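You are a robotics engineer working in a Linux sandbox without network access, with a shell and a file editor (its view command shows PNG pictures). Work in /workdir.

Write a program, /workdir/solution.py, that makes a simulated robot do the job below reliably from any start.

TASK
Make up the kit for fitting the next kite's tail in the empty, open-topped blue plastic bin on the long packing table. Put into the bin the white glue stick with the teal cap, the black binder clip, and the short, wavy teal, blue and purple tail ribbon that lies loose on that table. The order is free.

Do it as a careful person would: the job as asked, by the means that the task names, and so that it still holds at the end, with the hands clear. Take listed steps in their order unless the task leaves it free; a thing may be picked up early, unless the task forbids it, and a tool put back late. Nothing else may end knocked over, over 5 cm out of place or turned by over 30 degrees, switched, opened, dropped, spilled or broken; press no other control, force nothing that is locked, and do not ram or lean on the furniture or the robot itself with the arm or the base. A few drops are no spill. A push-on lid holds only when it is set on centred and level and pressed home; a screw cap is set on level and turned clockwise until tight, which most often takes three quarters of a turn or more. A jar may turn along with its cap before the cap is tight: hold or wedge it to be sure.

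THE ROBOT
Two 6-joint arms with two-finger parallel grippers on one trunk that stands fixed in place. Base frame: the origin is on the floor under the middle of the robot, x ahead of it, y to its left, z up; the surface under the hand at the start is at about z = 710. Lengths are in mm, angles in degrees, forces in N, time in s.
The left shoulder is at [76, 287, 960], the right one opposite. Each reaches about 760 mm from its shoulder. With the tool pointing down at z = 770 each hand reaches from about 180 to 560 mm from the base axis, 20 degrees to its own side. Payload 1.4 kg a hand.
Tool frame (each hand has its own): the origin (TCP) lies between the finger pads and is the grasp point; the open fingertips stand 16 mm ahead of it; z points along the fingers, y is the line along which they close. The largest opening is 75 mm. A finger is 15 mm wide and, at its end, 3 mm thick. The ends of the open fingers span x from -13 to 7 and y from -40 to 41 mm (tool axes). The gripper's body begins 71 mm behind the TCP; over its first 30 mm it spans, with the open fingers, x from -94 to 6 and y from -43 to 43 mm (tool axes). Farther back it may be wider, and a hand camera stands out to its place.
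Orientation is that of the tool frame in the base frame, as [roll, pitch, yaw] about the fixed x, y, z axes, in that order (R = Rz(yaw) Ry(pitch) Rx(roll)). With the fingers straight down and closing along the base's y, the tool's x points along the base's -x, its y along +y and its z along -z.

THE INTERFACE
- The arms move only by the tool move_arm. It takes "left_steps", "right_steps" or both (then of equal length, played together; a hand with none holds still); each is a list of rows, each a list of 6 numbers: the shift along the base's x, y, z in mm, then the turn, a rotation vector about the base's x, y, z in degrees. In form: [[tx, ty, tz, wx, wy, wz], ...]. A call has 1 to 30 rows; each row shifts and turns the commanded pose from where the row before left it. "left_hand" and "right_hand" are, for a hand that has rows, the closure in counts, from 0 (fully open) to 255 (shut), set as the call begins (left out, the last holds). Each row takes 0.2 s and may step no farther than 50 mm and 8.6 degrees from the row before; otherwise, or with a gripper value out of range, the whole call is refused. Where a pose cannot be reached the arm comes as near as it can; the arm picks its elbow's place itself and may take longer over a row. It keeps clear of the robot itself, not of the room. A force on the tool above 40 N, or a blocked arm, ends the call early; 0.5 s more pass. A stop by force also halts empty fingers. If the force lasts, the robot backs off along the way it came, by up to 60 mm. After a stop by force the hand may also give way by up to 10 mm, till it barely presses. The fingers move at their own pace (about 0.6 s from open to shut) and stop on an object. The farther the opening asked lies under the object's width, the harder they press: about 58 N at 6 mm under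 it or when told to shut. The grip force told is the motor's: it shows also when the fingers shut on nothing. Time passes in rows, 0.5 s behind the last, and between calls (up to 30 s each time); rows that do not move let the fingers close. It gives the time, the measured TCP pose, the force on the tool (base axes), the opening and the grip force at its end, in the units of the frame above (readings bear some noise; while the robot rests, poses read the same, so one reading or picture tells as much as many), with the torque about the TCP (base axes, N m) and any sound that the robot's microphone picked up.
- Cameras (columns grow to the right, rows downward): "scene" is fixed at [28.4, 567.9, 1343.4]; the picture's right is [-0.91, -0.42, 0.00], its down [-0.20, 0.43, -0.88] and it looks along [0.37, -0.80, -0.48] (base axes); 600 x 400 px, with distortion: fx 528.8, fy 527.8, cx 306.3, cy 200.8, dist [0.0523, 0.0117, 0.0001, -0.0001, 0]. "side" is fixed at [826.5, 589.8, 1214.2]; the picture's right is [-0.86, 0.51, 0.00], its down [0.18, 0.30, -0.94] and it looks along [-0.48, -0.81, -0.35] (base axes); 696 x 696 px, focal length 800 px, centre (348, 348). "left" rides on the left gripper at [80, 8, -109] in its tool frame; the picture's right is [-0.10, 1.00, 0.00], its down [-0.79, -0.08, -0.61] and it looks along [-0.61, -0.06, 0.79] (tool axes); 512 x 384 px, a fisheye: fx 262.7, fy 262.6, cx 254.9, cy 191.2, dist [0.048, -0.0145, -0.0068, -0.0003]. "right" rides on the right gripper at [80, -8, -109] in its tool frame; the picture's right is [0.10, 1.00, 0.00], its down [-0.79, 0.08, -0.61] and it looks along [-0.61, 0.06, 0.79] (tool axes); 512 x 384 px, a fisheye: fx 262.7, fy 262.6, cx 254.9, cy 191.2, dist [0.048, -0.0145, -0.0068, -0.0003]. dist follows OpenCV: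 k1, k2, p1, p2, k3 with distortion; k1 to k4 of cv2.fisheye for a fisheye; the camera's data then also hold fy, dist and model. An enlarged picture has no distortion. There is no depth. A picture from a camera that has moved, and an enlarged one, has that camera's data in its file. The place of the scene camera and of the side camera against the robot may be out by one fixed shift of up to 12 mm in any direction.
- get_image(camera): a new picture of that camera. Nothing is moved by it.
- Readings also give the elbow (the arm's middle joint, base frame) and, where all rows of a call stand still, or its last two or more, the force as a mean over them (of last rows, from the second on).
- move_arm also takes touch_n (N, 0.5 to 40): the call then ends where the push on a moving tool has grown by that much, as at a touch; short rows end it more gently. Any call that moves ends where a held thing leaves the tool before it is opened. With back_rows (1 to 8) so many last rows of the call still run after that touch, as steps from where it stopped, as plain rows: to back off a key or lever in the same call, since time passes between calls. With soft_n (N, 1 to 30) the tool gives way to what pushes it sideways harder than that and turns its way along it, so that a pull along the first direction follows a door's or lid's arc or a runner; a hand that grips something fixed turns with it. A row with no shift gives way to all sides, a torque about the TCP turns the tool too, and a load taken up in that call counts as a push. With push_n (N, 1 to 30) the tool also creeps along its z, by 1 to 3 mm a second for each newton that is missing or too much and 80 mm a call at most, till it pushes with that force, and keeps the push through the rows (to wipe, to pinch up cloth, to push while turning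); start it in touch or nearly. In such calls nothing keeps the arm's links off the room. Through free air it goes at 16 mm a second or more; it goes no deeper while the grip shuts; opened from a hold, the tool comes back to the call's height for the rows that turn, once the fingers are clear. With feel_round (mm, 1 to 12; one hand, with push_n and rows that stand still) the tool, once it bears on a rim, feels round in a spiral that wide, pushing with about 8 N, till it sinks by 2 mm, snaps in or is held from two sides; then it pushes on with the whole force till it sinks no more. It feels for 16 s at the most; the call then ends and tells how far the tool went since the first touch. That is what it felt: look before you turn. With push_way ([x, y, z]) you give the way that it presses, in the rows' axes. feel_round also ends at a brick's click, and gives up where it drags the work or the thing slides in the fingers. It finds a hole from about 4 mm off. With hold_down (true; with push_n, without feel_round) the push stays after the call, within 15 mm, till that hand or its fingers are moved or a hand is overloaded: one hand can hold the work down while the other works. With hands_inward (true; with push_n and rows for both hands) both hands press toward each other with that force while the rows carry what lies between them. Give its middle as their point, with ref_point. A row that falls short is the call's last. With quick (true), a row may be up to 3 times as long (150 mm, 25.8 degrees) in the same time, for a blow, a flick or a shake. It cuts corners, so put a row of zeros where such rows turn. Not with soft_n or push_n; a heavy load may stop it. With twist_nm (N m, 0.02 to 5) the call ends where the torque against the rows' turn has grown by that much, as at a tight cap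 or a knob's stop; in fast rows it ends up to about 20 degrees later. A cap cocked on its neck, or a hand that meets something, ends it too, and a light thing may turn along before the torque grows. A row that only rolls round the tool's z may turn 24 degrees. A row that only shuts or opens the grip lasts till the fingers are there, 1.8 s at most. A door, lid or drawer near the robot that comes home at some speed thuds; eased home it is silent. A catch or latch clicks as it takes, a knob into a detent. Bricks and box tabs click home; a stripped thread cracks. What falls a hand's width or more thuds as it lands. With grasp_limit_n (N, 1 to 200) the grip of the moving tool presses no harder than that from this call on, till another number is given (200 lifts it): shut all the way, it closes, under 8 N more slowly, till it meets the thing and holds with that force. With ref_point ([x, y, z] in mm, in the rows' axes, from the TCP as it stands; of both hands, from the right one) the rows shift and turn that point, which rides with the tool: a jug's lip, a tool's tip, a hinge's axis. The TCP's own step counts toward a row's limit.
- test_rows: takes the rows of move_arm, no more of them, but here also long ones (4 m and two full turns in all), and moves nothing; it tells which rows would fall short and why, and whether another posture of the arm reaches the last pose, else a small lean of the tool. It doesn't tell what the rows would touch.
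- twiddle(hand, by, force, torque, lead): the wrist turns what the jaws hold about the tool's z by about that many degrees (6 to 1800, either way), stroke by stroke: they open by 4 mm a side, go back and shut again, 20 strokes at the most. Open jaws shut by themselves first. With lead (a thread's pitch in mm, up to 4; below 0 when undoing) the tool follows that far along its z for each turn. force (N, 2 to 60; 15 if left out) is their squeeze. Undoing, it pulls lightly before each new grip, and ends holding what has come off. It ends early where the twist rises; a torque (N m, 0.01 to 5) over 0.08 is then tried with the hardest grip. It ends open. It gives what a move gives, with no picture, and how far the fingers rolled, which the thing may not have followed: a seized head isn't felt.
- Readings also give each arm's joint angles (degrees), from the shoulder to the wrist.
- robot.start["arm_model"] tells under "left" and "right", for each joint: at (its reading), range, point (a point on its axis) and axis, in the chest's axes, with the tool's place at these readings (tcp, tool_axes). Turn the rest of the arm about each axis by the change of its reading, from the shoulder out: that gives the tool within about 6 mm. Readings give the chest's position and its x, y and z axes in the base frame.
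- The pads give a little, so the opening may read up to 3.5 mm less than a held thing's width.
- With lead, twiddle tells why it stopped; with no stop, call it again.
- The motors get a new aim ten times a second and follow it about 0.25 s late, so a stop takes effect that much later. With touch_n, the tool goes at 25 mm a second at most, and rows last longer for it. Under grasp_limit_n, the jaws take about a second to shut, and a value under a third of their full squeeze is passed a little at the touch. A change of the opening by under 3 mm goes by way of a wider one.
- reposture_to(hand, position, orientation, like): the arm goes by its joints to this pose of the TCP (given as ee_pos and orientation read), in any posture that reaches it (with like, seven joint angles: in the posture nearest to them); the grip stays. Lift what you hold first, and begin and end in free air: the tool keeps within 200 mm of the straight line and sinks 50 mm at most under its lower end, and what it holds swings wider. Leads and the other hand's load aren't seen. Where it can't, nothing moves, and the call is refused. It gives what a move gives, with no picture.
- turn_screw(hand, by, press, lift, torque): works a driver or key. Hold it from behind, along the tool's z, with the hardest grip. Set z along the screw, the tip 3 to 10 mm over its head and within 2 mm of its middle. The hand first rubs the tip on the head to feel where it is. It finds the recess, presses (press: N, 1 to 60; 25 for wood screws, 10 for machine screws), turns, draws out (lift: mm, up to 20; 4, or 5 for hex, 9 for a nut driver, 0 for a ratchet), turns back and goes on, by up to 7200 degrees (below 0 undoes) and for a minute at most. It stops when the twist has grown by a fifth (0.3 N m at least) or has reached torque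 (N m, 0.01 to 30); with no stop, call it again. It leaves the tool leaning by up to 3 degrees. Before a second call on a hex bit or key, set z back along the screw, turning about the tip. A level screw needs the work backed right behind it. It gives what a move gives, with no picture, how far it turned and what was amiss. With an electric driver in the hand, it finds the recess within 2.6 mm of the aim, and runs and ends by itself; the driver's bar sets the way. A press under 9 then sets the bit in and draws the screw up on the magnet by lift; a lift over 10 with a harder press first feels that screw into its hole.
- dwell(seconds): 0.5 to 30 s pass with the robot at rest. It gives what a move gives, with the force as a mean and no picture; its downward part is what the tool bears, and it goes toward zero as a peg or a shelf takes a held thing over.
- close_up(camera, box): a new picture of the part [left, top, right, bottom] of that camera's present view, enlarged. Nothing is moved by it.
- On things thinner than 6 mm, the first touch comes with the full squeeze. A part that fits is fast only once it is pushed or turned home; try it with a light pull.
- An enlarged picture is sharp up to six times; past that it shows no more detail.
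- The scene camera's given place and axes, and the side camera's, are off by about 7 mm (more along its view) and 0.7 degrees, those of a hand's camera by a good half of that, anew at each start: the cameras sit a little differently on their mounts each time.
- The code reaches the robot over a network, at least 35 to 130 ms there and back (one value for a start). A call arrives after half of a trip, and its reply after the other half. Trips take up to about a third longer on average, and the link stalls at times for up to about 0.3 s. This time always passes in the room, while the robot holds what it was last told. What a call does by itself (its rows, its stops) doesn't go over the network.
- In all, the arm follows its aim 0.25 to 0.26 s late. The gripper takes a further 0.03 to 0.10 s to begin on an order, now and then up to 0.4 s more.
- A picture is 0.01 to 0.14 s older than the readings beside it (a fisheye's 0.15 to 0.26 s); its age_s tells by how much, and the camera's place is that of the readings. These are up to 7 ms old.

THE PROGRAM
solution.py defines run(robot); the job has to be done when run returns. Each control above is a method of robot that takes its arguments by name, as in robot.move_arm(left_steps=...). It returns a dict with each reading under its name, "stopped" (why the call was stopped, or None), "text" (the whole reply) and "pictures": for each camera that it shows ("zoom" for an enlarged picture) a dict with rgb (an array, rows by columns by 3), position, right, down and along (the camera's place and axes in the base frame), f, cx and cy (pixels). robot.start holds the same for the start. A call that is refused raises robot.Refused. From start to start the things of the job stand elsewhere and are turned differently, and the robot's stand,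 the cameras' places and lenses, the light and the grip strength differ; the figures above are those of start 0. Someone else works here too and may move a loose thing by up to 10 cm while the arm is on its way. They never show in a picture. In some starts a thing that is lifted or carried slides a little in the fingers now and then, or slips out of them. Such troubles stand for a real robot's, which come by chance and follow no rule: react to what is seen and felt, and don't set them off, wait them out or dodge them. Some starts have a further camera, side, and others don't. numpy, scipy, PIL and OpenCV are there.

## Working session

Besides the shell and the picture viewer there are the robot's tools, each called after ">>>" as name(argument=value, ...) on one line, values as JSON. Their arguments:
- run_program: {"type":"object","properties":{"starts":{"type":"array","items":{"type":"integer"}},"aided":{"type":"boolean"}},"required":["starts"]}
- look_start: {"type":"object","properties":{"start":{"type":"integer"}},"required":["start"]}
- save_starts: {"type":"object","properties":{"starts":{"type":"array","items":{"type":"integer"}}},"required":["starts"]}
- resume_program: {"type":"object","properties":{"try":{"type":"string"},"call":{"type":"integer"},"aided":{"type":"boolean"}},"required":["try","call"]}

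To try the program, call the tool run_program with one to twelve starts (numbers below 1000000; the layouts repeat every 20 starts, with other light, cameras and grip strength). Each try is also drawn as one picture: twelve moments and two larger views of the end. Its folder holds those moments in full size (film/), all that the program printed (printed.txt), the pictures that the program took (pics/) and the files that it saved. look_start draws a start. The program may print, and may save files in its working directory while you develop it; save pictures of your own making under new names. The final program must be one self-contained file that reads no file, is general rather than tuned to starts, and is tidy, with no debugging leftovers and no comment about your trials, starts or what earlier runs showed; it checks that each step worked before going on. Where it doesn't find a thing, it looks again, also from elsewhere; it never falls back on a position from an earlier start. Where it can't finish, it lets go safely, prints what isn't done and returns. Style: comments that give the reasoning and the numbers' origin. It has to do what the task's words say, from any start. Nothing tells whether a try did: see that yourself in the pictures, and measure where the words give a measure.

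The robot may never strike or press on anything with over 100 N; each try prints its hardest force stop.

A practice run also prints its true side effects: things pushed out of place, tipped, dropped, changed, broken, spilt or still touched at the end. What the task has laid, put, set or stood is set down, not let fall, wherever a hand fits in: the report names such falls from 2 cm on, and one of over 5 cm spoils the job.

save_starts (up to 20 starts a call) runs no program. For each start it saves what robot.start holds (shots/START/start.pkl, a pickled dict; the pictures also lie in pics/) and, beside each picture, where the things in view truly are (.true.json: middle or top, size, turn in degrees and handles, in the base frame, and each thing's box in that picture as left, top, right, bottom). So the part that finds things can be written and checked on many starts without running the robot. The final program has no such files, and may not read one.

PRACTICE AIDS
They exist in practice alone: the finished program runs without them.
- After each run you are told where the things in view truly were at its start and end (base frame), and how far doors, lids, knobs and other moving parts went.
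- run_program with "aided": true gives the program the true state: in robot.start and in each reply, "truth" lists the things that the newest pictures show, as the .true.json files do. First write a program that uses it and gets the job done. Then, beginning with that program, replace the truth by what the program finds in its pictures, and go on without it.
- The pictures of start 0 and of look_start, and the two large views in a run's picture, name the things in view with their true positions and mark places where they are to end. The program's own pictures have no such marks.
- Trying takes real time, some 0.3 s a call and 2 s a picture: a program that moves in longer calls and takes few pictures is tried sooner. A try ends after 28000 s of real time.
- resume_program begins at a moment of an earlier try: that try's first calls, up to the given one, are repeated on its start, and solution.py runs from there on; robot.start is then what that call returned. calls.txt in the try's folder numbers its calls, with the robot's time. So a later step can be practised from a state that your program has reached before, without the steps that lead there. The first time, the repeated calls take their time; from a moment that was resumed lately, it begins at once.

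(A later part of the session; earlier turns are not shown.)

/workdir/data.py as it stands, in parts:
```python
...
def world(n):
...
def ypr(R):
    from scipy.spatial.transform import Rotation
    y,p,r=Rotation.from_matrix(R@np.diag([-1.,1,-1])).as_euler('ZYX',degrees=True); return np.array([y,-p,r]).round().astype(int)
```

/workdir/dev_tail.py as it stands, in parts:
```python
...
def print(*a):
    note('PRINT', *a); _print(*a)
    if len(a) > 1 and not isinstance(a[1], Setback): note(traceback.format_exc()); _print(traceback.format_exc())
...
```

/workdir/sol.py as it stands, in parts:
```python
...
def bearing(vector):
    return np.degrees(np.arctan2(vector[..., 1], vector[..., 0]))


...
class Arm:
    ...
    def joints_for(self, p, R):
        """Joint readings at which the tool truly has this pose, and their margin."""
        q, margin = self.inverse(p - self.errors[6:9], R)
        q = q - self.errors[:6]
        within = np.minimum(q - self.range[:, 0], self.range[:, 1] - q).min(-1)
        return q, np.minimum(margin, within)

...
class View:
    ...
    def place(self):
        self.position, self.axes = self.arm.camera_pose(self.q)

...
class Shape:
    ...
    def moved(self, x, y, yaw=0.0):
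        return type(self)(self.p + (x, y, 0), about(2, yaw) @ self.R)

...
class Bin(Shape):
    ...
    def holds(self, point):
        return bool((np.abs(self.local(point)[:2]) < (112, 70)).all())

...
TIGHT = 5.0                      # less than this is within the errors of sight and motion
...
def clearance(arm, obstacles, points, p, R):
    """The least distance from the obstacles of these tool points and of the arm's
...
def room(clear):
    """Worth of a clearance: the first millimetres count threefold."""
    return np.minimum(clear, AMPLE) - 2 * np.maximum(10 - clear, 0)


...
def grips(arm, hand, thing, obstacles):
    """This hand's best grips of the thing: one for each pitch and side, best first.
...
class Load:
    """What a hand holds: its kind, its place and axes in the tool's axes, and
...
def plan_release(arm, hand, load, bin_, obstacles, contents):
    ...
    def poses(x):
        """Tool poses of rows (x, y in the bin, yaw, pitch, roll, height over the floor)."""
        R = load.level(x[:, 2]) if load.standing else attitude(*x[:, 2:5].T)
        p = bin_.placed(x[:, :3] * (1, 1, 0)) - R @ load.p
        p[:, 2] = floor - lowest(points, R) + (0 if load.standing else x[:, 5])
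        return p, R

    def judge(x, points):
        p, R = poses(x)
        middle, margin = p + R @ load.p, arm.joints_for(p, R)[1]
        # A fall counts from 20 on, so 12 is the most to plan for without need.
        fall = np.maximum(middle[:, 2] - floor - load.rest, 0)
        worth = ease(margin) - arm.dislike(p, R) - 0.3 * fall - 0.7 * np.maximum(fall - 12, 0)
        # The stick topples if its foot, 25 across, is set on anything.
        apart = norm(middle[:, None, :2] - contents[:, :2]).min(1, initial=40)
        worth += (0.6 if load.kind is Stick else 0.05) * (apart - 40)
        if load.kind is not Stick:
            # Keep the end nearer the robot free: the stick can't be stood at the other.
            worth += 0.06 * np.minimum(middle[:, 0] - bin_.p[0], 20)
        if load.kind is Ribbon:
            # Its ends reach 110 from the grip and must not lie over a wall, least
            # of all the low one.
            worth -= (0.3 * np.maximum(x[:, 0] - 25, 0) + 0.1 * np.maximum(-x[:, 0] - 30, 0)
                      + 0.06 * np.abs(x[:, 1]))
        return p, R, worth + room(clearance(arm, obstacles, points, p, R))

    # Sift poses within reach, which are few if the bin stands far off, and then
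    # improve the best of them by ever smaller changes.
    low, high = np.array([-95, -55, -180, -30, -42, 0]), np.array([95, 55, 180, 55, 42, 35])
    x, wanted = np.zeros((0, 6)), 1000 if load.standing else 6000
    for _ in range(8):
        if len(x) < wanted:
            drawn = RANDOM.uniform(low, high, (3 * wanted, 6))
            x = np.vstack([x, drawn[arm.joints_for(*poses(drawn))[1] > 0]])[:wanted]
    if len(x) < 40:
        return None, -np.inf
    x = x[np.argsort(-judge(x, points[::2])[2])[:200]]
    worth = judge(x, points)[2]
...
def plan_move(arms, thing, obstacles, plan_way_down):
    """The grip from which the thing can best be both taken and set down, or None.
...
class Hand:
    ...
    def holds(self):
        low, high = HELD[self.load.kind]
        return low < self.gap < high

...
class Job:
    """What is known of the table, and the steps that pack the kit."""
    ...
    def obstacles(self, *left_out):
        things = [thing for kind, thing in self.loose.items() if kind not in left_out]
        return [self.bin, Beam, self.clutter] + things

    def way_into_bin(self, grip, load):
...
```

```bash
cd /workdir; sed -n '/^def find_stick/,$p' src/p4*.py; sed -n '1,/^def lowest/p' src/p5*.py
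```

```text
def find_stick(views):
    """The stick, standing or lying, from where its cap shows in all the views."""
    guesses = []
    for height in (85.0, Stick.RADIUS):
        grid = level_grid(*SEARCH, TABLE + height, 3.0)
        teal, count = colour_mosaic(views, 'teal', grid)
        score = cv2.GaussianBlur(teal * np.minimum(count, 2.5), (0, 0), 2) - 0.4
        for x, y, _ in peaks(score, grid, 3, 25):
            if height > Stick.RADIUS:
                standing = Stick((x, y, TABLE + Stick.HALF), np.eye(3))
                guesses.append(standing.fitted(views, (4, 4)))
            else:
                # The middle of the cap is 29 from the middle of the stick.
                lying = [Stick((x, y, TABLE + height) - 29 * heading(yaw),
                               about(2, yaw) @ about(1, 90)) for yaw in range(0, 360, 15)]
                lying = max(lying, key=lambda guess: guess.support(views))
                guesses.append(lying.fitted(views, (4, 4, 6)))

    def score(guess):
        # Both the cap and the white body must be there: the ribbon's end is teal too.
        cap, body = guess.match(views)
        # Glare next to the long tail's green is white as well, but spreads all round.
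        beside = -1 if guess.upright else np.mean(
            [guess.moved(x, y).match(views)[1] for x, y in product((-28, 28), repeat=2)])
        return min(cap - 0.3, body - 0.6, body - beside - 0.9)

    best = max(guesses, key=score, default=None)
    return best if best and score(best) > 0 else None


def find_clip(views, hiding):
    """The clip: a small black patch with colour round most of it, which the floor
    beyond the table's edge and the gap between the tables are not."""
    grid = level_grid(*SEARCH, TABLE + Clip.REST, 2.0)
    images = [np.dstack([view.maps['black'], view.maps['wood'], view.maps['colour']])
              for view in views]
    colours, count = mosaic(views, images, grid, hiding)
    black, wood, colour = cv2.split(colours)
    seen = np.float32(count > 0.5)
    inner, outer = np.float32(disc(4)), np.float32(disc(16)) - np.pad(disc(12), 4)
    core = cv2.filter2D(black * np.minimum(count / min(2, len(views)), 1), -1, inner / inner.sum())
    # The kites' prints have dark patches too, so other colours count for little.
    ground = (cv2.filter2D((wood + 0.15 * colour) * seen, -1, outer)
              / np.maximum(cv2.filter2D(seen, -1, outer), outer.sum() / 2))
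    # The clip scores over 0.7. Shadows may score over 0.5, but don't have its shape.
    for place in peaks(core * ground - 0.5, grid, 3, 40):
        guesses = [Clip(place, about(2, yaw)) for yaw in range(0, 180, 15)]
        best = max(guesses, key=lambda guess: guess.support(views))
        ends = [best.moved(0, 0, yaw).fitted(views, (2, 2, 10)) for yaw in (0, 180)]
        best = max(ends, key=lambda end: end.wires(views, hiding))
        if best.match(views)[0] > 0.2:
            return best
    return None


def ribbon_pieces(views, hiding, region):
    """The patches that have the ribbon's colours in most views. Pieces that only
    a glint or a finger parts count as one."""
    grid = level_grid(*region, TABLE + Ribbon.LEVEL, 2.0)
    images = [np.dstack([view.balanced * view.maps['ribbon'][..., None], view.maps['ribbon']])
              for view in views]
    colours, count = mosaic(views, images, grid, hiding)
    mask = (colours[..., 3] > 0.5) & (count > 0.5)
    hue = hsv(colours[..., :3])[0]
    number, labels = cv2.connectedComponents(cv2.dilate(np.uint8(mask), disc(4)))
    pieces = [mask & (labels == label) for label in range(1, number)]
    return [Ribbon(piece, grid, hue) for piece in pieces if piece.sum() > 60]


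def find_ribbon(views, hiding):
    """The short piece that has teal, blue and purple: the long tail and the kites
    have such colours too, but are far larger. Fallen on its edge, it shows only
    in parts, which are told from bits of the kites by the wood all round them."""
    pieces = [piece for piece in ribbon_pieces(views, hiding, SEARCH)
              if np.ptp(piece.cells, axis=0).max() < 260 and len(piece.cells) < 2000]
    if not pieces:
        return None
    wood, count = colour_mosaic(views, 'wood', pieces[0].grid, hiding)

    def shares(piece):
        return np.histogram(piece.hues, (158, 203, 250, 290, 342))[0]

    def lies_alone(piece):
        border = (piece.field > 6) & (piece.field < 16) & (count > 0.5)
        return wood[border].sum() > 0.7 * border.sum()

    pieces = [piece for piece in pieces if shares(piece).min() > 10 or lies_alone(piece)]
    # Only its ends, teal and magenta, are unlike the dark blue tape dispenser.
    ends = [shares(piece)[[0, 3]].sum() for piece in pieces]
    if max(ends, default=0) < 25:
        return None
    main = pieces[int(np.argmax(ends))]
    near = [piece.mask for piece in pieces if main.distance(piece.cells).min() < 60]
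    return Ribbon(np.any(near, axis=0), main.grid, main.hue)


def find_clutter(views, known, ribbon):
    """Whatever else has colour on the table, taken to be as tall as the rolled kites."""
    grid = level_grid(*SEARCH, TABLE + 10, 3.0)
    colour, count = colour_mosaic(views, 'colour', grid, known)
    mask = (colour > 0.6) & (count > 1.5)
    if ribbon:
        mask &= ribbon.distance(grid) > 12
    mask = cv2.morphologyEx(np.uint8(mask), cv2.MORPH_OPEN, disc(3))
    # Parts of their print have the colour of wood and would leave holes.
    return Patch(cv2.morphologyEx(mask, cv2.MORPH_CLOSE, disc(10)) > 0, grid, TABLE + 42)


def find_bare_table(views, hiding):
    """Spots with plain wood for 30 all round: off the edge, the gap and the kites."""
    grid = level_grid((230, 520), (-300, 300), TABLE, 5.0)
    wood, count = colour_mosaic(views, 'wood', grid, hiding)
    bare = cv2.erode(np.uint8((wood > 0.6) & (count > 1.5)), disc(6))
    return grid[::4, ::4][bare[::4, ::4] > 0]


INSIDE = level_grid((-110, 110), (-70, 70), 10.0, 2.0)   # over the floor, in the bin's axes


def signs_in_bin(views, bin_):
    """For each kind, the cells of INSIDE in which a view from above shows its
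    colour, and the cells that are not bare. The floor has a hue of 226 and a
    saturation of 0.6; the clip is grey and no brighter than the floor, the ribbon
    has its magenta end, and the stick its pale cap or, if it lies, its white body."""
    def patches(mask, kernel=np.ones((2, 2))):
        return cv2.morphologyEx(np.uint8(mask & seen), cv2.MORPH_OPEN, kernel) > 0

    clip, ribbon, stick, covered = np.zeros((4, *INSIDE.shape[:2]), bool)
    # The cap of a standing stick is to be looked for higher up.
    for view, rise in product(views, (0, 85)):
        grid = bin_.placed(INSIDE + rise * UP)
        seen = bin_.open_to(view.position, grid - view.position)
        seen &= view.sample(view.free, grid) > 0.5
        if seen.any():
            hue, saturation, value = hsv(view.sample(view.balanced, grid) + 2)
            value /= np.median(value[seen])
            stick |= patches((hue > 140) & (hue < 192) & (saturation < 0.56), disc(3))
            if not rise:
                stick |= patches((saturation < 0.3) & (value > 1), disc(4))
                clip |= patches((saturation < 0.3) & (value < 1.3))
                ribbon |= patches((hue > 270) & (hue < 345) & (saturation > 0.35))
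                covered |= patches((np.abs(hue - 226) > 15) | (np.abs(saturation - 0.6) > 0.17))
    return {Clip: clip, Ribbon: ribbon, Stick: stick}, covered

# ------------------------------------------------------------------ planning

SAFE = TABLE + Bin.HEIGHT + 25   # nothing on the table, nor the robot's beam, is this high
AMPLE = 20.0                     # more clearance than this is no better
TIGHT = 5.0                      # less than this is within the errors of sight and motion
HANGS = 60.0                     # how far the held ribbon may hang below the fingertips
SLIDES = 25.0                    # how far the clip or the stick may slide down in them
RISE = 12.0                      # height of one step of a path
RANDOM = np.random.default_rng(0)


class Beam:
    """The beam that the arms stand on, as their own cameras show it."""

    @staticmethod
    def distance(points):
        return norm(np.maximum(np.abs(points - (50, 0, 810)) - (125, 470, 38), 0))


def clearance(arm, obstacles, points, p, R):
    """The least distance from the obstacles of these tool points and of the arm's
    wrist, for each pose."""
    world = to_world(points, p, R)
    # The fingers may come down to the table; the rest of the hand may not.
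    least = (world[..., points[:, 2] < -45, 2] - TABLE).min(-1)
    world = np.concatenate([world, motor_points(arm, p, R)], -2)
    for obstacle in obstacles:
        least = np.minimum(least, obstacle.distance(world).min(-1))
    return least


def lowest(points, R):
```

```bash
cd /workdir; cat runs/019_start62/notes.txt; ls runs/019_start44; cat runs/019_start44/printed.txt; cat mk_fault.py
```

```text
[30|p12] calibration 0.27 1631 2071
[36|p14] in bin ('bind', 0) ('ribb', 0) ('glue', 0)
[36|p14] stock [540.6 -11.9 710. ] 3.86 ('bind', [246.0, -27.0, 717.0], -173, False) ('ribb', [355.0, 40.0, 714.0], False, False) ('glue', [303.0, 3.0, 758.0], 0, np.True_)
[36|p14] worth binder clip -12.29 10.80
[36|p14] worth ribbon 22.02 23.60
[36|p14] plan ribbon right [344.  49. 726.][68. -0.  0.] 44 21.34 True [555. -55. 742.][ 94.   0. -21.] 17.60
[54|p15] overlap 0.95 1.00
[54|p15] shift [-0.01, 0.0, 0.0]
[60|p15] closed 1.50 [0.  2.3 0.4]
[81|p16] bin [0.78] [0.78] [ 1.1 -1.   0. ] 1.26 1.50
[98|p16] down 1.50 [-0.58, -0.29, 0.65]
[121|p17] in bin ('bind', 9) ('ribb', 283) ('glue', 0)
[121|p17] packed ribbon [560.  -54.2 728.1]
[121|p17] worth binder clip -12.29 10.80
[121|p17] plan glue stick right [301.   3. 791.][ 0. -0.  0.] 62 28.01 False [308. 141. 791.][-30.  -0.   0.] 47.67
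[136|p18] refit [0.42, 0.79] [0.53, 0.62] [2.3 0.8 0. ] [1.8 0.7 0. ] 0.00 -0.90
[136|p18] shift [1.8 0.7 0. ]
[140|p18] closed 23.70 [-1.1 -1.1 -0.3]
[173|p18] down 23.60 [-0.13, 0.72, 0.32]
[192|p18] worth binder clip 10.80 10.80
[192|p18] plan binder clip right [248. -25. 733.][ 19. -20.  -8.] 56 21.94 True [494.   4. 748.][ 3.  2. 17.] 17.79
[207|p19] refit [-0.97] [-0.97] [3.7 3.5 0. ] [2.8 3.4 0. ] 4.40 -0.98
[207|p19] PRINT Setback: the binder clip is no longer where it was
[255|p33] in bin ('bind', 0) ('ribb', 210) ('glue', 103)
[255|p33] stock [541.7 -11.8 710. ] 4.09 ('bind', [268.0, -109.0, 717.0], 166, False) ('glue', [311.0, 143.0, 758.0], 0, np.True_)
[255|p33] worth binder clip 0.36 0.36
[255|p33] plan binder clip left [ 269. -108.  732.][ -2. -10.  -8.] 47 12.00 True [485. -19. 748.][ 4. 12. -3.] 19.30
[270|p34] refit [0.93] [0.96] [0.88, -0.7, 0.0] [0.66, -0.6, 0.0] 0.55 -0.93
[270|p34] shift [0.66, -0.6, 0.0]
[276|p34] closed 31.00 [ 1.2 -2.8  2.8]
[281|p34] FAULT Clip low [ 269.2 -106.9  771. ]
[294|p34] PRINT Setback: the binder clip has slipped
[331|p48] in bin ('bind', 0) ('ribb', 284) ('glue', 0)
[331|p48] stock [541.2 -11.6 710. ] 3.95 ('bind', [247.0, -110.0, 717.0], 177, False) ('glue', [311.0, 141.0, 758.0], 0, np.True_)
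[331|p48] worth binder clip 0.23 0.23
[331|p48] plan binder clip left [ 220. -107.  729.][ 17. -28.  -0.] 36 18.18 True [522.  31. 737.][-87.  -1.  14.] 15.91
[346|p49] refit [0.88] [0.9] [1.7 1.5 0. ] [1.4 1.6 0. ] 4.43 -0.96
[346|p49] shift [1.4 1.6 0. ]
[352|p49] closed 0.00 [ 0.4 -3.1  4.1]
[353|p49] PRINT Setback: the fingers missed the binder clip
[404|p63] in bin ('bind', 2) ('ribb', 333) ('glue', 0)
[404|p63] stock [541.1 -10.4 710. ] 4.16 ('bind', [248.0, -117.0, 717.0], 173, False) ('glue', [309.0, 143.0, 758.0], 0, np.True_)
[404|p63] worth binder clip -5.28 -5.28
[404|p63] plan binder clip right [ 220. -111.  732.][  3. -20.  -8.] 36 12.22 True [549. -54. 738.][ 94.  -1. -14.] 16.35
[419|p64] refit [0.81] [0.9] [2.1 0.2 0. ] [1.6 0.3 0. ] 0.99 -0.93
[419|p64] shift [1.6 0.3 0. ]
[423|p64] closed 13.20 [0.18, 0.69, 0.73]
[440|p65] bin [0.84] [0.84] [ 0.8 -2.9  0. ] 1.08 13.10
[457|p65] down 13.10 [2.9 1.2 3.4]
[477|p66] in bin ('bind', 154) ('ribb', 278) ('glue', 0)
[477|p66] packed binder clip [556.8 -19.5 736. ]
[477|p66] plan glue stick right [306. 141. 790.][30. 20.  0.] 62 20.27 True [507.  -1. 795.][94. 20.  0.] 20.18
[493|p67] refit [0.39, 0.8] [0.45, 0.77] [1.6 0.4 0. ] [1.2 0.1 0. ] 0.00 -0.77
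[493|p67] shift [1.2 0.1 0. ]
[497|p67] closed 23.60 [0.28, -0.22, 0.1]
[514|p68] bin [0.97] [0.98] [-0.49, -0.79, 0.0] 0.85 23.60
[529|p68] down 23.60 [-3.2 -2.  -1.9]
[551|p69] in bin ('bind', 140) ('ribb', 311) ('glue', 257)
[551|p69] packed glue stick [503.    0.5 761.2]
[551|p69] PRINT Done: the binder clip, the ribbon and the glue stick are in the bin.
[551|p69] cpu 187.10
calls.txt
film
film.png
log.pkl
notes.txt
pics
printed.txt
solution.py
Setback: the binder clip is no longer where it was
Setback: FAULT: pretending that the bin has moved
Setback: the bin is no longer where it was
Done: the binder clip, the ribbon and the glue stick are in the bin.
# builds solution.py = dev build + forced troubles:  python3 mk_fault.py start:Kind:when[:h] ...
import sys,pickle,glob
F={}
for a in sys.argv[1:]:
    n,kind,when,*extra=a.split(':'); d=sorted(glob.glob(f'runs/01[234]_start{n}'))[-1]
    S=pickle.load(open(d+'/log.pkl','rb'))['log'][0][2]; F[tuple(round(float(v),1) for v in S['pictures']['scene']['position'])]=(kind,when,extra)
assert len(F)==len(sys.argv)-1
open('solution.py','w').write(open('dev.py').read()+open('dev_tail.py').read()+f'''
FAULTS={F!r}
DONE=[]
def fault():
    return FAULTS.get(tuple(round(float(v),1) for v in LOG[0][2]['pictures']['scene']['position']),(None,None,[]))
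_choices=grip_choices
def grip_choices(thing):
    c=_choices(thing)
    return c[1:] if isinstance(thing,Clip) and 'h' in fault()[2] else c
_play=Hand.play
def _play2(s,rows,**k):
    kind,when,_=fault()
    if s.load and s.load.kind.__name__==kind and not DONE and not k:
        z=s.pose[0][2]-s.grip.p[2]; inside=JOBS[-1].bin.holds(s.pose[0])
        fire={{'low':z>30,'mid':z>90,'top':not s.trail and z>90,'bin':inside and len(s.trail)>1,'moved':False,'way':not s.trail and len(rows)>8}}[when]
        if fire:
            DONE.append(1)
            if when=='way':
                _play(s,rows[:len(rows)//2]); rows=rows[len(rows)//2:]
            _play(s,REST*2,**{{s.name+'_hand':int(255*(1-(s.gap+8)/75))}}); _play(s,REST,**{{s.name+'_hand':255}}); note('FAULT',kind,when,s.pose[0])
    return _play(s,rows,**k)
Hand.play=_play2
_look=Hand.look
def _look2(s):
    kind,when,_=fault()
    if s.load and when=='moved' and s.load.kind.__name__==kind and not DONE:
        DONE.append(1); raise Setback('FAULT: pretending that the bin has moved')
    return _look(s)
Hand.look=_look2
''')
print(F)
```

```bash
cd /workdir; cat mc.py; echo ------; cat mc3.py; echo -----; cat data.py; echo ----; cat lg.py; cat dev_tail.py; nproc
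```

```text
import pickle,sys,time,importlib
M=importlib.import_module(sys.argv[1]); globals().update({k:v for k,v in vars(M).items() if not k.startswith('__')})
sys.modules['sol']=M
from data import world,ypr
np.set_printoptions(precision=0,suppress=True,linewidth=200)
BARE=pickle.load(open('bare.pkl','rb'))
def pts(t): return t.cells[::5] if isinstance(t,Ribbon) else t.placed(t.POINTS)
def displaced(t,d,yaw):
    if not isinstance(t,Ribbon): return t.moved(*d,yaw)
    c=(t.p[:2]-t.grid[0,0,:2])/t.step; A=cv2.getRotationMatrix2D((float(c[1]),float(c[0])),yaw,1); A[:,2]+=d[::-1]/t.step
    sz=t.mask.shape[::-1]
    return Ribbon(cv2.warpAffine(np.uint8(t.mask),A,sz,flags=0)>0,t.grid,cv2.warpAffine(t.hue,A,sz,flags=0))
def case(seed):
    rng=np.random.default_rng(seed); n=100+seed%20
    arms,b,s,c,r,cl=world(n); things={Clip:c,Ribbon:r,Stick:s}; kind=KIT[rng.integers(3)]
    for _ in range(500):
        d=heading(rng.uniform(0,360))[:2]*rng.uniform(30,100); t=displaced(things[kind],d,rng.uniform(-30,30)); P=pts(t)
        if len(P)<5 or P[:,0].min()<222 or b.holds(t.p): continue
        if min(o.distance(P).min() for o in [b,cl]+[x for k,x in things.items() if k is not kind])>10: break
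    things[kind]=t
    job=Job.__new__(Job); job.arms=arms; job.bin=b; job.clutter=cl; job.bare=BARE[n]; job.loose=things; job.packed={}; job.in_sight={}; job.stick_moved=False; job.fruitless=0
    return n,kind,job
def play(job):
    log=[]
    while len(job.packed)<3:
        for kind,way in job.moves():
            thing=job.loose[kind]; g=plan_move(job.arms,thing,job.obstacles(kind),way)
            if g: break
        else:
            return False,log+[f'STUCK {[k.NAME for k in job.loose]}']
        L=Load(thing,g.p,g.R); p,R=g.way_down.poses[0]; place=p+R@L.p
        log.append(f"{kind.NAME[:4]} {g.hand[0]} {ypr(g.R)} {g.way_up.clear:.0f}/{g.way_down.clear:.0f}"+('' if way==job.way_into_bin else ' aside'))
        if way==job.way_into_bin: del job.loose[kind]; job.packed[kind]=job.bin.local(place)
        else: job.stick_moved=True; job.loose[kind]=thing.moved(*(place-thing.p)[:2])
    return True,log
if __name__=='__main__':
    seeds=range(int(sys.argv[2]),int(sys.argv[3])) if len(sys.argv)==4 else map(int,sys.argv[3:])
    for seed in seeds:
        n,kind,job=case(seed); at=job.loose[kind].p; t0=time.time(); ok,log=play(job)
        print(seed,'OK ' if ok else 'BAD',kind.NAME[:4],at[:2],'bin',job.bin.p[:2],'|',' | '.join(log),'%.0fs'%(time.time()-t0),flush=True)
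------
import sys,pickle,sol
from sol import *
from data import world,ypr
np.set_printoptions(precision=0,suppress=True,linewidth=200)
W={n:list(world(n)) for n in range(100,120)}
for w in W.values(): w[5]=Patch(cv2.morphologyEx(np.uint8(w[5].mask),cv2.MORPH_CLOSE,disc(10))>0,w[5].grid,w[5].top)
def best(arms,c,obs,contact,gaps,rows):
    sol.grip_choices=lambda t:(contact,gaps,rows)
    G=[g for h,a in arms.items() for g in grips(a,h,c,obs)]
    return max([g.clear for g in G],default=0)
sol.TIGHT=0.3
rng=np.random.default_rng(int(sys.argv[1])); N=0; out=[]; hard=[]
for k in range(500):
    n=100+k%20; arms,b,s,c0,r,cl=W[n]
    for _ in range(500):
        c=c0.moved(*heading(rng.uniform(0,360))[:2]*rng.uniform(40,100),rng.uniform(-20,20)); P=c.placed(c.POINTS)
        if P[:,0].min()>222 and not b.holds(c.p) and min(o.distance(P).min() for o in (b,cl,s,r))>3: break
    N+=1
    if b.distance(c.p)>70 and cl.distance(c.p)>55 and c.p[0]>260: continue
    obs=[b,Beam,cl]; y=bearing(c.R[:,0])
    ends=lambda sk:[(*c.p[:2],y+f+q,0) for f in (0,180) for q in sk]
    a=best(arms,c,obs,(-1,0,11),(47,),ends((-12,-6,0,6,12)))
    if a>5: continue
    a2=best(arms,c,obs,(-1,0,11),(41,),ends((-12,-6,0,6,12)))
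    h=c.placed(np.array([33,0,0]))
    a3=best(arms,c,obs,(-1,0,13),(28,),[(*h[:2],y+f+q,0) for f in (0,180) for q in (-30,-15,0,15,30)])
    a4=best(arms,c,obs,(-1,0,11),(47,),ends((-30,-20,20,30)))
    hard.append((n,c.p,c.R)); out.append((a,a2,a3,a4))
pickle.dump((N,np.array(out),hard),open(f'hard{sys.argv[1]}.pkl','wb'))
-----
import pickle,glob,numpy as np
def survey(n):
    d=glob.glob(f'/workdir/runs/00[67]_start{n}')[0]; L=pickle.load(open(d+'/log.pkl','rb')); st=L[0][1]
    V=[(h,st,st['pictures'][h]) for h in('left','right')]+[(e[1],e[2],e[3]['pictures'][e[1]]) for e in L if e[0]=='img' and e[1] in('left','right')]
    T={}
    for t in st.get('truth',[]): T[t['name']]=t
    for e in L:
        if e[0]=='img':
            for t in e[3].get('truth',[]): T[t['name']]=t
    return st,V,T
_C={}
def calibrated(n):
    import sol
    if not _C:
        for f in glob.glob('/workdir/cal_1_*.pkl'): _C.update(pickle.load(open(f,'rb')))
    st,V,T=survey(n); arms={h:sol.Arm(st,h) for h in sol.HANDS}
    for h in arms: arms[h].errors=_C[n][0][h]
    return arms,[sol.View(arms[h],h,c,r) for h,r,c in V],T
def seen(n):
    import sol
    arms,views,T=calibrated(n)
    for h in arms:
        w=sol.wood_colour([v for v in views if v.hand==h])
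        for v in views:
            if v.hand==h: sol.classify(v,w)
    return arms,views,T
def world(n):
    import sol
    D={}
    for f in glob.glob('/workdir/det_1*.pkl'): D.update(pickle.load(open(f,'rb')))
    d=D[n]; b,s,c=sol.Bin(*d[0]),sol.Stick(*d[1]),sol.Clip(*d[2]); m,g,h=d[3]; h[m]=d[5]
    if not _C:
        for f in glob.glob('/workdir/cal_1_*.pkl'): _C.update(pickle.load(open(f,'rb')))
    st,V,T=survey(n); arms={k:sol.Arm(st,k) for k in sol.HANDS}
    for k in arms: arms[k].errors=_C[n][0][k]
    return arms,b,s,c,sol.Ribbon(m,g,h),sol.Patch(*d[4])
def ypr(R):
    from scipy.spatial.transform import Rotation
    y,p,r=Rotation.from_matrix(R@np.diag([-1.,1,-1])).as_euler('ZYX',degrees=True); return np.array([y,-p,r]).round().astype(int)
----
import pickle,glob,sys,numpy as np
from sol import *
from data import ypr
np.set_printoptions(precision=1,suppress=True,linewidth=220)
def rundir(tag): 
    return sorted(glob.glob(f'/workdir/runs/{tag}' if '_' in str(tag) else f'/workdir/runs/*_start{tag}'))[-1]
class Run:
    def __init__(s,tag):
        s.dir=rundir(tag); D=pickle.load(open(s.dir+'/log.pkl','rb')); s.D=D; s.log=D['log']; s.start=s.log[0][2]
        s.arms={h:Arm(s.start,h) for h in HANDS}
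        for h in HANDS: s.arms[h].errors=D['errors'][h]
        s.calls=[e for e in s.log if e[0]!='note']; s.bin=D['bin'] and Bin(*D['bin']); s.pics=[None]; last=s.start
        for k,e in enumerate(s.calls):
            if e[0]=='move_arm': last=e[2]
            if e[0]=='get_image': s.pics.append((k,e[1]['camera'],e[2],last))
    def view(s,i):
        k,h,r,last=s.pics[i]; v=View(s.arms[h],h,r['pictures'][h],last); classify(v,s.D['wood'][h]); v.truth={t['name']:t for t in r.get('truth',[])}; return v
    def show(s,a,b):
        aim={h:list(read_pose(s.start,h)) for h in HANDS}; k=-1
        for e in s.log:
            if e[0]=='note':
                if a<=k<=b: print('   ',e[1])
                continue
            k+=1
            if e[0]=='move_arm':
                h='left' if 'left_steps' in e[1] else 'right'; rows=e[1][h+'_steps']; r=e[2]
                for row in rows: aim[h]=[aim[h][0]+row[:3],turn(row[3:])@aim[h][1]]
                p,R=read_pose(r,h); q,m=s.arms[h].inverse(p,R); tp,tR=s.arms[h].true_pose(q)
                if a<=k<=b: print(k,h[0],len(rows),'t',r['t'],tp,ypr(tR),'lag',p-aim[h][0],turn_between(aim[h][1],R),'m %.0f'%m,'F',np.round(r[h+'_contact_force']),'gap',r[h+'_finger_gap'],r['stopped'] or '',[l[:200] for l in r['text'].split('\n') if not l.startswith(('left_','right_','t:','chest')) and 'joints allow' not in l and 'rows' not in l[:22]] or '')
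            elif a<=k<=b: print(k,e[0],e[1])
    def sheet(s,idx,out,cols=3,scale=1.0):
        ims=[]
        for i in idx:
            k,h,r,_=s.pics[i]; im=np.ascontiguousarray(np.array(r['pictures'][h]['rgb'],np.uint8)[...,::-1]); im=cv2.resize(im,None,fx=scale,fy=scale,interpolation=cv2.INTER_AREA if scale<1 else cv2.INTER_CUBIC)
            cv2.putText(im,f'p{i} c{k} {h}',(3,14),0,0.5,(0,255,255),1); ims.append(im)
        while len(ims)%cols: ims.append(0*ims[0])
        cv2.imwrite(out,np.vstack([np.hstack(ims[i:i+cols]) for i in range(0,len(ims),cols)]))
if __name__=='__main__':
    r=Run(sys.argv[1])
    if sys.argv[2]=='p': r.sheet(list(map(int,sys.argv[3:])),'view/s.png')
    else: r.show(int(sys.argv[2]),int(sys.argv[3]))
def sheet(items,out='view/s.png',cols=3,scale=1):
    ims=[]
    for tag,idx in items:
        r=Run(str(tag))
        for i in idx:
            k,h,rep,_=r.pics[i]; im=np.ascontiguousarray(np.array(rep['pictures'][h]['rgb'],np.uint8)[...,::-1]); cv2.putText(im,f'{tag} p{i} {h}',(3,14),0,0.5,(0,255,255),1); ims.append(cv2.resize(im,None,fx=scale,fy=scale,interpolation=cv2.INTER_AREA))
    while len(ims)%cols: ims.append(0*ims[0])
    cv2.imwrite(out,np.vstack([np.hstack(ims[i:i+cols]) for i in range(0,len(ims),cols)]))


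# ---- development logging (not part of the final program)
import pickle, time, traceback
np.set_printoptions(precision=1, suppress=True, linewidth=200)
LOG = []
def _fmt(a):
    if isinstance(a, tuple) and len(a) == 2 and np.shape(a[1]) == (3, 3):
        y, p, r = Rotation.from_matrix(a[1] @ DOWN).as_euler('ZYX', degrees=True)
        return f'{np.round(a[0])}{np.round([y, -p, r])}'
    if isinstance(a, (float, np.floating)): return f'{a:.2f}'
    if isinstance(a, np.ndarray) and np.abs(a).max() <= 1: return str([round(float(v), 2) for v in a.ravel()])
    return str(a)
def note(*a):
    line = f"[{sum(e[0] != 'note' for e in LOG) - 1}|p{sum(e[0] == 'get_image' for e in LOG)}] " + ' '.join(map(_fmt, a))
    LOG.append(('note', line)); open('notes.txt', 'a').write(line + '\n')
class _Proxy:
    def __init__(s, r): s.r, s.start, s.Refused = r, r.start, r.Refused
    def __getattr__(s, name):
        def call(**k):
            out = getattr(s.r, name)(**k); LOG.append((name, k, out)); return out
        return call
_run, _init, _print = run, Job.__init__, print
def print(*a):
    note('PRINT', *a); _print(*a)
    if len(a) > 1 and not isinstance(a[1], Setback): note(traceback.format_exc()); _print(traceback.format_exc())
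JOBS = []
def _init2(s, r): JOBS.append(s); _init(s, r)
Job.__init__ = _init2
STEPS = []
_step = Hand.step
def _step2(s, *pose):
    try: return _step(s, *pose)
    finally: STEPS.append((sum(e[0] != 'note' for e in LOG) - 1, s.name, pose, s.pose, s.gap))
Hand.step = _step2
def run(robot):
    LOG.append(('start', {}, robot.start)); t = time.process_time()
    try: _run(_Proxy(robot))
    except BaseException: note(traceback.format_exc()); raise
    finally:
        note('cpu', time.process_time() - t)
        j = JOBS[-1]
        pickle.dump({'log': LOG, 'steps': STEPS, 'errors': {h: a.errors for h, a in j.arms.items()}, 'wood': {h: a.wood for h, a in j.hands.items()},
                     'bin': j.bin and (j.bin.p, j.bin.R)}, open('log.pkl', 'wb'))
2
```

```bash
cd /workdir; grep -h "packed" runs/01[3-9]*/notes.txt | grep -v glue | awk '{print $3, $NF}' | tr -d ']' | sort -k1,1 -k2,2n | awk '{printf "%s:%s ", $1,$2} END {print ""}'
```

```text
Setback::bin Setback::bin Setback::bin binder: binder: binder: binder:726.9 binder:728.1 binder:728.1 binder:728.9 binder:728.9 binder:729.4 binder:729.7 binder:730.2 binder:730.7 binder:730.8 binder:731.3 binder:731.3 binder:731.4 binder:731.5 binder:732.5 binder:732.6 binder:733.1 binder:733.3 binder:733.5 binder:733.7 binder:733.7 binder:734.2 binder:735.6 binder:738.5 binder:738.7 binder:749.6 ribbon: ribbon: ribbon:720.6 ribbon:722.7 ribbon:723.3 ribbon:725.2 ribbon:725.6 ribbon:726.3 ribbon:726.6 ribbon:726.7 ribbon:726.8 ribbon:727.2 ribbon:727.3 ribbon:727.6 ribbon:727.9 ribbon:728.1 ribbon:729.3 ribbon:729.8 ribbon:730.5 ribbon:730.6 ribbon:730.6 ribbon:730.8 ribbon:733.7 ribbon:742.3 
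```

```bash
cd /workdir; cat > t43.py <<'EOF'
import sys,time,re
src=open('sol.py').read()
pen=sys.argv[1]
src=src.replace("0.7 * np.maximum(fall - 12, 0)",f"{pen} * np.maximum(fall - 12, 0)")
import types
M=types.ModuleType('sol'); exec(src,M.__dict__); sys.modules['sol']=M
from sol import *
from data import world,ypr
np.set_printoptions(precision=0,suppress=True,linewidth=200)
for n in range(100,120):
    arms,b,s,c,r,cl=world(n)
    if b.p[0]<625: continue
    out=[]
    for k in range(3):
        job=Job.__new__(Job); job.arms=arms; job.bin=b; job.clutter=cl; job.loose={Clip:c.moved(0,-25*k,10*k),Ribbon:r}; job.packed={}; job.covered=np.zeros((0,3))
        for kind in ((Clip,Ribbon) if k==0 else (Clip,)):
            thing=job.loose[kind]; g=plan_move(arms,thing,job.obstacles(kind),job.way_into_bin)
            if not g: out.append('none'); continue
            L=Load(thing,g.p,g.R); p,R=g.way_down.poses[0]; place=p+R@L.p
            out.append(f"{kind.NAME[:4]} fall {place[2]-715-L.rest:.0f} clear {g.way_up.clear:.0f}/{g.way_down.clear:.0f}")
    print(pen,n,b.p[:2],' | '.join(out),flush=True)
EOF
(OMP_NUM_THREADS=1 python3 t43.py 0.7 > o1.txt 2>&1 &  OMP_NUM_THREADS=1 python3 t43.py 2.0 > o2.txt 2>&1; wait); cat o1.txt o2.txt
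```

```text
0.7 104 [665. -22.] bind fall 24 clear 56/12 | none | bind fall 22 clear 41/11 | bind fall 12 clear 19/6
0.7 113 [651. -25.] bind fall 12 clear 38/12 | ribb fall 9 clear 20/14 | bind fall 16 clear 51/14 | bind fall 12 clear 42/12
0.7 115 [651. -67.] bind fall 11 clear 22/16 | ribb fall 13 clear 20/16 | bind fall 11 clear 11/17 | none
0.7 117 [661. -57.] bind fall 12 clear 26/11 | ribb fall 13 clear 31/10 | bind fall 17 clear 21/11 | none
2.0 104 [665. -22.] none | none | bind fall 15 clear 36/8 | none
2.0 113 [651. -25.] bind fall 12 clear 38/9 | ribb fall 12 clear 20/7 | bind fall 14 clear 51/11 | bind fall 11 clear 31/11
2.0 115 [651. -67.] bind fall 10 clear 22/15 | ribb fall 11 clear 20/16 | bind fall 9 clear 11/16 | none
2.0 117 [661. -57.] bind fall 10 clear 26/11 | ribb fall 6 clear 31/11 | bind fall 12 clear 21/8 | none
```

```bash
cd /workdir; cat > t44.py <<'EOF'
import sys,time,re
import sol
from sol import *
from data import world,ypr
np.set_printoptions(precision=0,suppress=True,linewidth=200)
arms,b,s,c,r,cl=world(104)
print(b.p,bearing(b.R[:,0]),c.p,r.p,s.p)
job=Job.__new__(Job); job.arms=arms; job.bin=b; job.clutter=cl; job.loose={Clip:c,Ribbon:r}; job.packed={}; job.covered=np.zeros((0,3))
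_P=sol.Path
class P(_P):
    def __init__(s,arm,obs,pts,p,R,*a):
        super().__init__(arm,obs,pts,p,R,*a)
        if b.holds(p): print('     path',p,ypr(R),'foot clear %.1f'%clearance(arm,obs,pts,p,R),'path %.1f'%s.clear,'margin %.1f'%arm.joints_for(p,R)[1])
sol.Path=P
for kind in (Ribbon,Clip):
  for hand,arm in arms.items():
    G=grips(arm,hand,job.loose[kind],job.obstacles(kind))
    print(kind.NAME,hand,[(round(g.worth),round(g.clear),ypr(g.R)) for g in G[:4]])
    for g in G[:2]:
        L=Load(job.loose[kind],g.p,g.R); path,w=job.way_into_bin(g,L); print('   ',w)
EOF
python3 t44.py
```

```text
[665. -22. 710.] 0.704279147733761 [342. -52. 717.] [473.  31. 714.] [392.  21. 758.]
ribbon right [(21, 22, array([61, 10,  0])), (21, 23, array([64, 20,  0])), (19, 22, array([-72,   0,   0])), (19, 44, array([108,   0,   0]))]
     path [624. -29. 751.] [-1 37  3] foot clear 5.6 path 5.6 margin 9.7
    -8.624179284495309
     path [663. -44. 756.] [ 95  16 -33] foot clear 11.1 path 11.1 margin 6.8
    2.1037859856971295
ribbon left [(24, 39, array([-131,    0,    0])), (24, 34, array([-131,   10,    0])), (23, 38, array([-131,  -10,    0])), (23, 22, array([-131,   20,    0]))]
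     path [674. -15. 732.] [-52  53  18] foot clear 0.0 path 0.0 margin 12.6
     path [673. -16. 731.] [-34  54  10] foot clear 0.0 path 0.0 margin 8.2
     path [677. -15. 732.] [-58  51  24] foot clear 0.0 path 0.0 margin 9.2
     path [673. -16. 731.] [-34  54   9] foot clear 0.0 path 0.0 margin 9.0
     path [674. -17. 733.] [ 12  49 -25] foot clear 0.0 path 0.0 margin 8.3
     path [674. -15. 733.] [-60  50  27] foot clear 0.0 path 0.0 margin 11.3
     path [674. -12. 731.] [-29  54  -2] foot clear 0.0 path 0.0 margin 8.2
     path [679. -11. 732.] [-83  51  29] foot clear 0.0 path 0.0 margin 9.7
    -inf
     path [674. -15. 732.] [-56  52  21] foot clear 0.0 path 0.0 margin 12.6
     path [672. -17. 732.] [-44  53  20] foot clear 0.0 path 0.0 margin 9.8
     path [677. -13. 732.] [-73  51  23] foot clear 0.0 path 0.0 margin 8.5
     path [673. -16. 731.] [-43  53  14] foot clear 0.0 path 0.0 margin 9.0
     path [675. -12. 732.] [-72  51  24] foot clear 0.0 path 0.0 margin 11.3
     path [675. -13. 733.] [-72  48  27] foot clear 0.0 path 0.0 margin 10.2
     path [673. -15. 732.] [-63  51  28] foot clear 0.0 path 0.0 margin 15.9
     path [676. -12. 733.] [-83  50  28] foot clear 0.0 path 0.0 margin 8.0
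    -inf
binder clip right [(24, 56, array([-4,  0,  0])), (24, 34, array([-4, 10,  0])), (23, 46, array([ -4, -10,   0])), (20, 18, array([ -4, -20,   0]))]
     path [682. -38. 731.] [ 1 54  0] foot clear 0.0 path 0.0 margin 14.4
     path [684. -43. 731.] [44 53  0] foot clear 0.0 path 0.0 margin 12.3
     path [680. -79. 731.] [35 53  0] foot clear 0.0 path 0.0 margin 28.4
     path [676. -77. 732.] [ 1 51  0] foot clear 0.0 path 0.0 margin 25.1
     path [678. -32. 732.] [20 53  0] foot clear 0.0 path 0.0 margin 20.3
     path [689. -78. 732.] [19 47  0] foot clear 0.0 path 0.0 margin 10.1
     path [679. -63. 732.] [ 9 49  0] foot clear 0.0 path 0.0 margin 19.1
     path [678. -57. 732.] [37 52  0] foot clear 0.0 path 0.0 margin 21.0
    -inf
     path [679. -49. 755.] [103   6 -38] foot clear 11.0 path 11.0 margin 6.5
    0.6152089152501645
binder clip left [(24, 57, array([-4,  0,  0])), (24, 35, array([-4, 10,  0])), (23, 46, array([ -4, -10,   0])), (20, 17, array([-4, 20,  0]))]
     path [677.  23. 731.] [-6 54  0] foot clear 0.0 path 0.0 margin 14.4
     path [683.  15. 731.] [-22  54   0] foot clear 0.0 path 0.0 margin 12.7
     path [679.  32. 731.] [-26  53   0] foot clear 0.0 path 0.0 margin 20.3
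     path [681.   2. 731.] [-25  54   0] foot clear 0.0 path 0.0 margin 9.9
     path [678.  36. 732.] [-42  52   1] foot clear 0.0 path 0.0 margin 15.1
     path [681.  28. 732.] [ 0 54 -2] foot clear 0.0 path 0.0 margin 9.7
     path [678.  -0. 732.] [-43  54   3] foot clear 0.0 path 0.0 margin 9.2
     path [676.  31. 732.] [ 8 54 -6] foot clear 0.0 path 0.0 margin 14.4
    -inf
     path [679.  39. 733.] [-34  49   0] foot clear 0.0 path 0.0 margin 9.1
     path [677.  35. 733.] [-31  49   0] foot clear 0.0 path 0.0 margin 9.6
     path [679.  33. 733.] [-32  49   0] foot clear 0.0 path 0.0 margin 9.3
     path [679.  39. 732.] [-40  51   0] foot clear 0.0 path 0.0 margin 12.5
     path [677.  34. 732.] [-25  52   0] foot clear 0.0 path 0.0 margin 18.9
     path [679.  35. 733.] [-12  51   0] foot clear 0.0 path 0.0 margin 13.9
     path [677.  29. 732.] [-10  52   0] foot clear 0.0 path 0.0 margin 15.1
     path [677.  20. 732.] [-11  53   0] foot clear 0.0 path 0.0 margin 13.9
    -inf
```

```bash
cd /workdir; cat > t45.py <<'EOF'
import sys,time,re,types
src=open('sol.py').read()
V=sys.argv[1]
if V!='0':
    pen=V.split(':')[0]
    src=src.replace("0.7 * np.maximum(fall - 12, 0)",f"{pen} * np.maximum(fall - 12, 0)")
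    old="        return p, R, worth + room(clearance(arm, obstacles, points, p, R))"
    assert old in src
    src=src.replace(old,"        clear = clearance(arm, obstacles, points, p, R)\n        return p, R, worth + room(clear) - 8 * np.maximum(TIGHT + 1 - clear, 0)")
    if ':' in V: src=src.replace("1000 if load.standing else 6000","1000 if load.standing else "+V.split(':')[1])
M=types.ModuleType('sol'); exec(src,M.__dict__); sys.modules['sol']=M
from sol import *
from data import world,ypr
np.set_printoptions(precision=0,suppress=True,linewidth=200)
for n in (104,113,117):
    arms,b,s,c,r,cl=world(n)
    job=Job.__new__(Job); job.arms=arms; job.bin=b; job.clutter=cl; job.loose={Clip:c,Ribbon:r}; job.packed={}; job.covered=np.zeros((0,3))
    for kind in (Clip,Ribbon):
      for hand,arm in arms.items():
        G=grips(arm,hand,job.loose[kind],job.obstacles(kind)); out=[]; t0=time.time()
        for g in G[:4]:
            L=Load(job.loose[kind],g.p,g.R); path,w=job.way_into_bin(g,L)
            if not path: out.append('none'); continue
            p,R=path.poses[0]; place=p+R@L.p
            out.append(f"f{place[2]-715-L.rest:.0f} c{path.clear:.0f}")
        print(V,n,kind.NAME[:4],hand,' | '.join(out),'%.0fs'%(time.time()-t0),flush=True)
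EOF
export OMP_NUM_THREADS=1; (python3 t45.py 0 > o1.txt 2>&1 &  python3 t45.py 1.5 > o2.txt 2>&1; wait); cat o1.txt o2.txt
```

```text
0 104 bind right f29 c11 | f22 c11 | f25 c12 | f27 c12 5s
0 104 bind left none | none | none | none 12s
0 104 ribb right f19 c10 | none | none | f19 c10 10s
0 104 ribb left none | none | none | none 14s
0 113 bind right f20 c12 | f11 c11 | f13 c12 | f18 c16 5s
0 113 bind left f38 c11 | f37 c12 | none | none 10s
0 113 ribb right f15 c14 | f13 c15 | f13 c15 | f9 c13 5s
0 113 ribb left none | f16 c6 | none | none 11s
0 117 bind right f15 c13 | f12 c11 | f19 c10 | f15 c9 5s
0 117 bind left none | none | none | none 14s
0 117 ribb right f15 c14 | f14 c15 | f17 c11 | f12 c12 5s
0 117 ribb left none | none | none | none 14s
1.5 104 bind right f27 c10 | f17 c8 | f19 c9 | f25 c11 5s
1.5 104 bind left f36 c10 | f38 c10 | none | none 9s
1.5 104 ribb right f12 c10 | f14 c5 | f13 c10 | f15 c10 5s
1.5 104 ribb left none | none | f35 c11 | f31 c10 10s
1.5 113 bind right f11 c11 | f12 c11 | f12 c12 | f12 c11 5s
1.5 113 bind left f34 c10 | f28 c9 | f33 c10 | f33 c11 5s
1.5 113 ribb right f12 c11 | f7 c11 | f11 c15 | f10 c12 4s
1.5 113 ribb left f26 c10 | f23 c8 | f32 c10 | f33 c11 5s
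1.5 117 bind right f11 c11 | f13 c13 | f20 c11 | f12 c6 6s
1.5 117 bind left none | none | none | none 14s
1.5 117 ribb right f13 c15 | f16 c15 | f11 c14 | f13 c15 4s
1.5 117 ribb left none | none | none | none 14s
```

```bash
cd /workdir; export OMP_NUM_THREADS=1; (python3 t45.py 1.5:12000 > o1.txt 2>&1 &  python3 t45.py 2.5:12000 > o2.txt 2>&1; wait); grep right o1.txt o2.txt
```

```text
o1.txt:1.5:12000 104 bind right f20 c10 | f17 c10 | f16 c9 | f17 c8 7s
o1.txt:1.5:12000 104 ribb right f17 c10 | f13 c9 | f18 c10 | f13 c10 8s
o1.txt:1.5:12000 113 bind right f11 c11 | f12 c12 | f12 c12 | f11 c11 7s
o1.txt:1.5:12000 113 ribb right f11 c13 | f11 c15 | f12 c14 | f13 c16 6s
o1.txt:1.5:12000 117 bind right f12 c12 | f12 c11 | f18 c10 | f20 c11 6s
o1.txt:1.5:12000 117 ribb right f12 c14 | f12 c14 | f12 c12 | f12 c14 7s
o2.txt:2.5:12000 104 bind right f16 c8 | f17 c10 | f13 c7 | f15 c9 9s
o2.txt:2.5:12000 104 ribb right f14 c10 | f11 c6 | f13 c10 | f18 c10 9s
o2.txt:2.5:12000 113 bind right f12 c10 | f11 c11 | f11 c13 | f12 c13 8s
o2.txt:2.5:12000 113 ribb right f12 c14 | f12 c14 | f12 c11 | f12 c15 6s
o2.txt:2.5:12000 117 bind right f11 c10 | f12 c12 | f12 c8 | f14 c9 6s
o2.txt:2.5:12000 117 ribb right f12 c12 | f11 c13 | f12 c14 | f11 c14 6s
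```

```bash
cd /workdir; grep -h "\] bin \[" runs/01[3-9]*/notes.txt | python3 -c "
import sys,re,numpy as np
R=[]
for l in sys.stdin:
    g=re.findall(r'\[([^\]]*)\]',l)
    try:
        a,b=float(g[1]),float(g[2]); s=[float(x) for x in g[3].replace(',',' ').split()]
    except Exception as e: print(l); continue
    R.append((np.hypot(*s[:2]),a,b,*s[:2]))
R=np.array(sorted(R)); np.set_printoptions(precision=2,suppress=True); print(len(R)); print(R[-12:]); print(R[np.argsort(R[:,2])][:10])
"
```

```text
91
[[ 6.24  0.82  0.87  3.3  -5.3 ]
 [ 6.31  0.63  0.66  2.9   5.6 ]
 [ 6.66  0.88  0.91  2.9   6.  ]
 [ 6.67  0.83  0.84  6.3  -2.2 ]
 [ 6.7   0.76  0.76  0.1  -6.7 ]
 [ 6.98  0.83  0.85 -6.3  -3.  ]
 [ 7.3   0.9   0.9   1.2   7.2 ]
 [ 7.94  0.86  0.86  7.5   2.6 ]
 [ 8.03  1.    0.98  6.9   4.1 ]
 [ 9.46  0.82  0.85  9.4   1.1 ]
 [11.76  0.99  0.96 11.7   1.2 ]
 [12.17  0.98  0.95 12.1  -1.3 ]]
[[ 2.8   0.5   0.52  2.8  -0.1 ]
 [ 4.22  0.6   0.61  2.2  -3.6 ]
 [ 6.31  0.63  0.66  2.9   5.6 ]
 [ 4.48  0.68  0.69  4.1  -1.8 ]
 [ 2.43  0.68  0.7   2.4   0.4 ]
 [ 2.66  0.73  0.75  1.5  -2.2 ]
 [ 3.32  0.74  0.75  3.1   1.2 ]
 [ 4.65  0.75  0.76 -0.7  -4.6 ]
 [ 6.7   0.76  0.76  0.1  -6.7 ]
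 [ 4.43  0.77  0.77  0.5  -4.4 ]]
```

```bash
cd /workdir; python3 lg.py 019_start44 p 49 52 68; python3 -c "
import cv2; a=cv2.imread('view/s.png'); cv2.imwrite('view/s1.png',a)"; python3 lg.py 019_start62 p 34 49 64; python3 -c "
import cv2,numpy as np; a=cv2.imread('view/s1.png'); b=cv2.imread('view/s.png'); cv2.imwrite('view/s.png',np.vstack([a,b]))"
```

```text
(no output)
```

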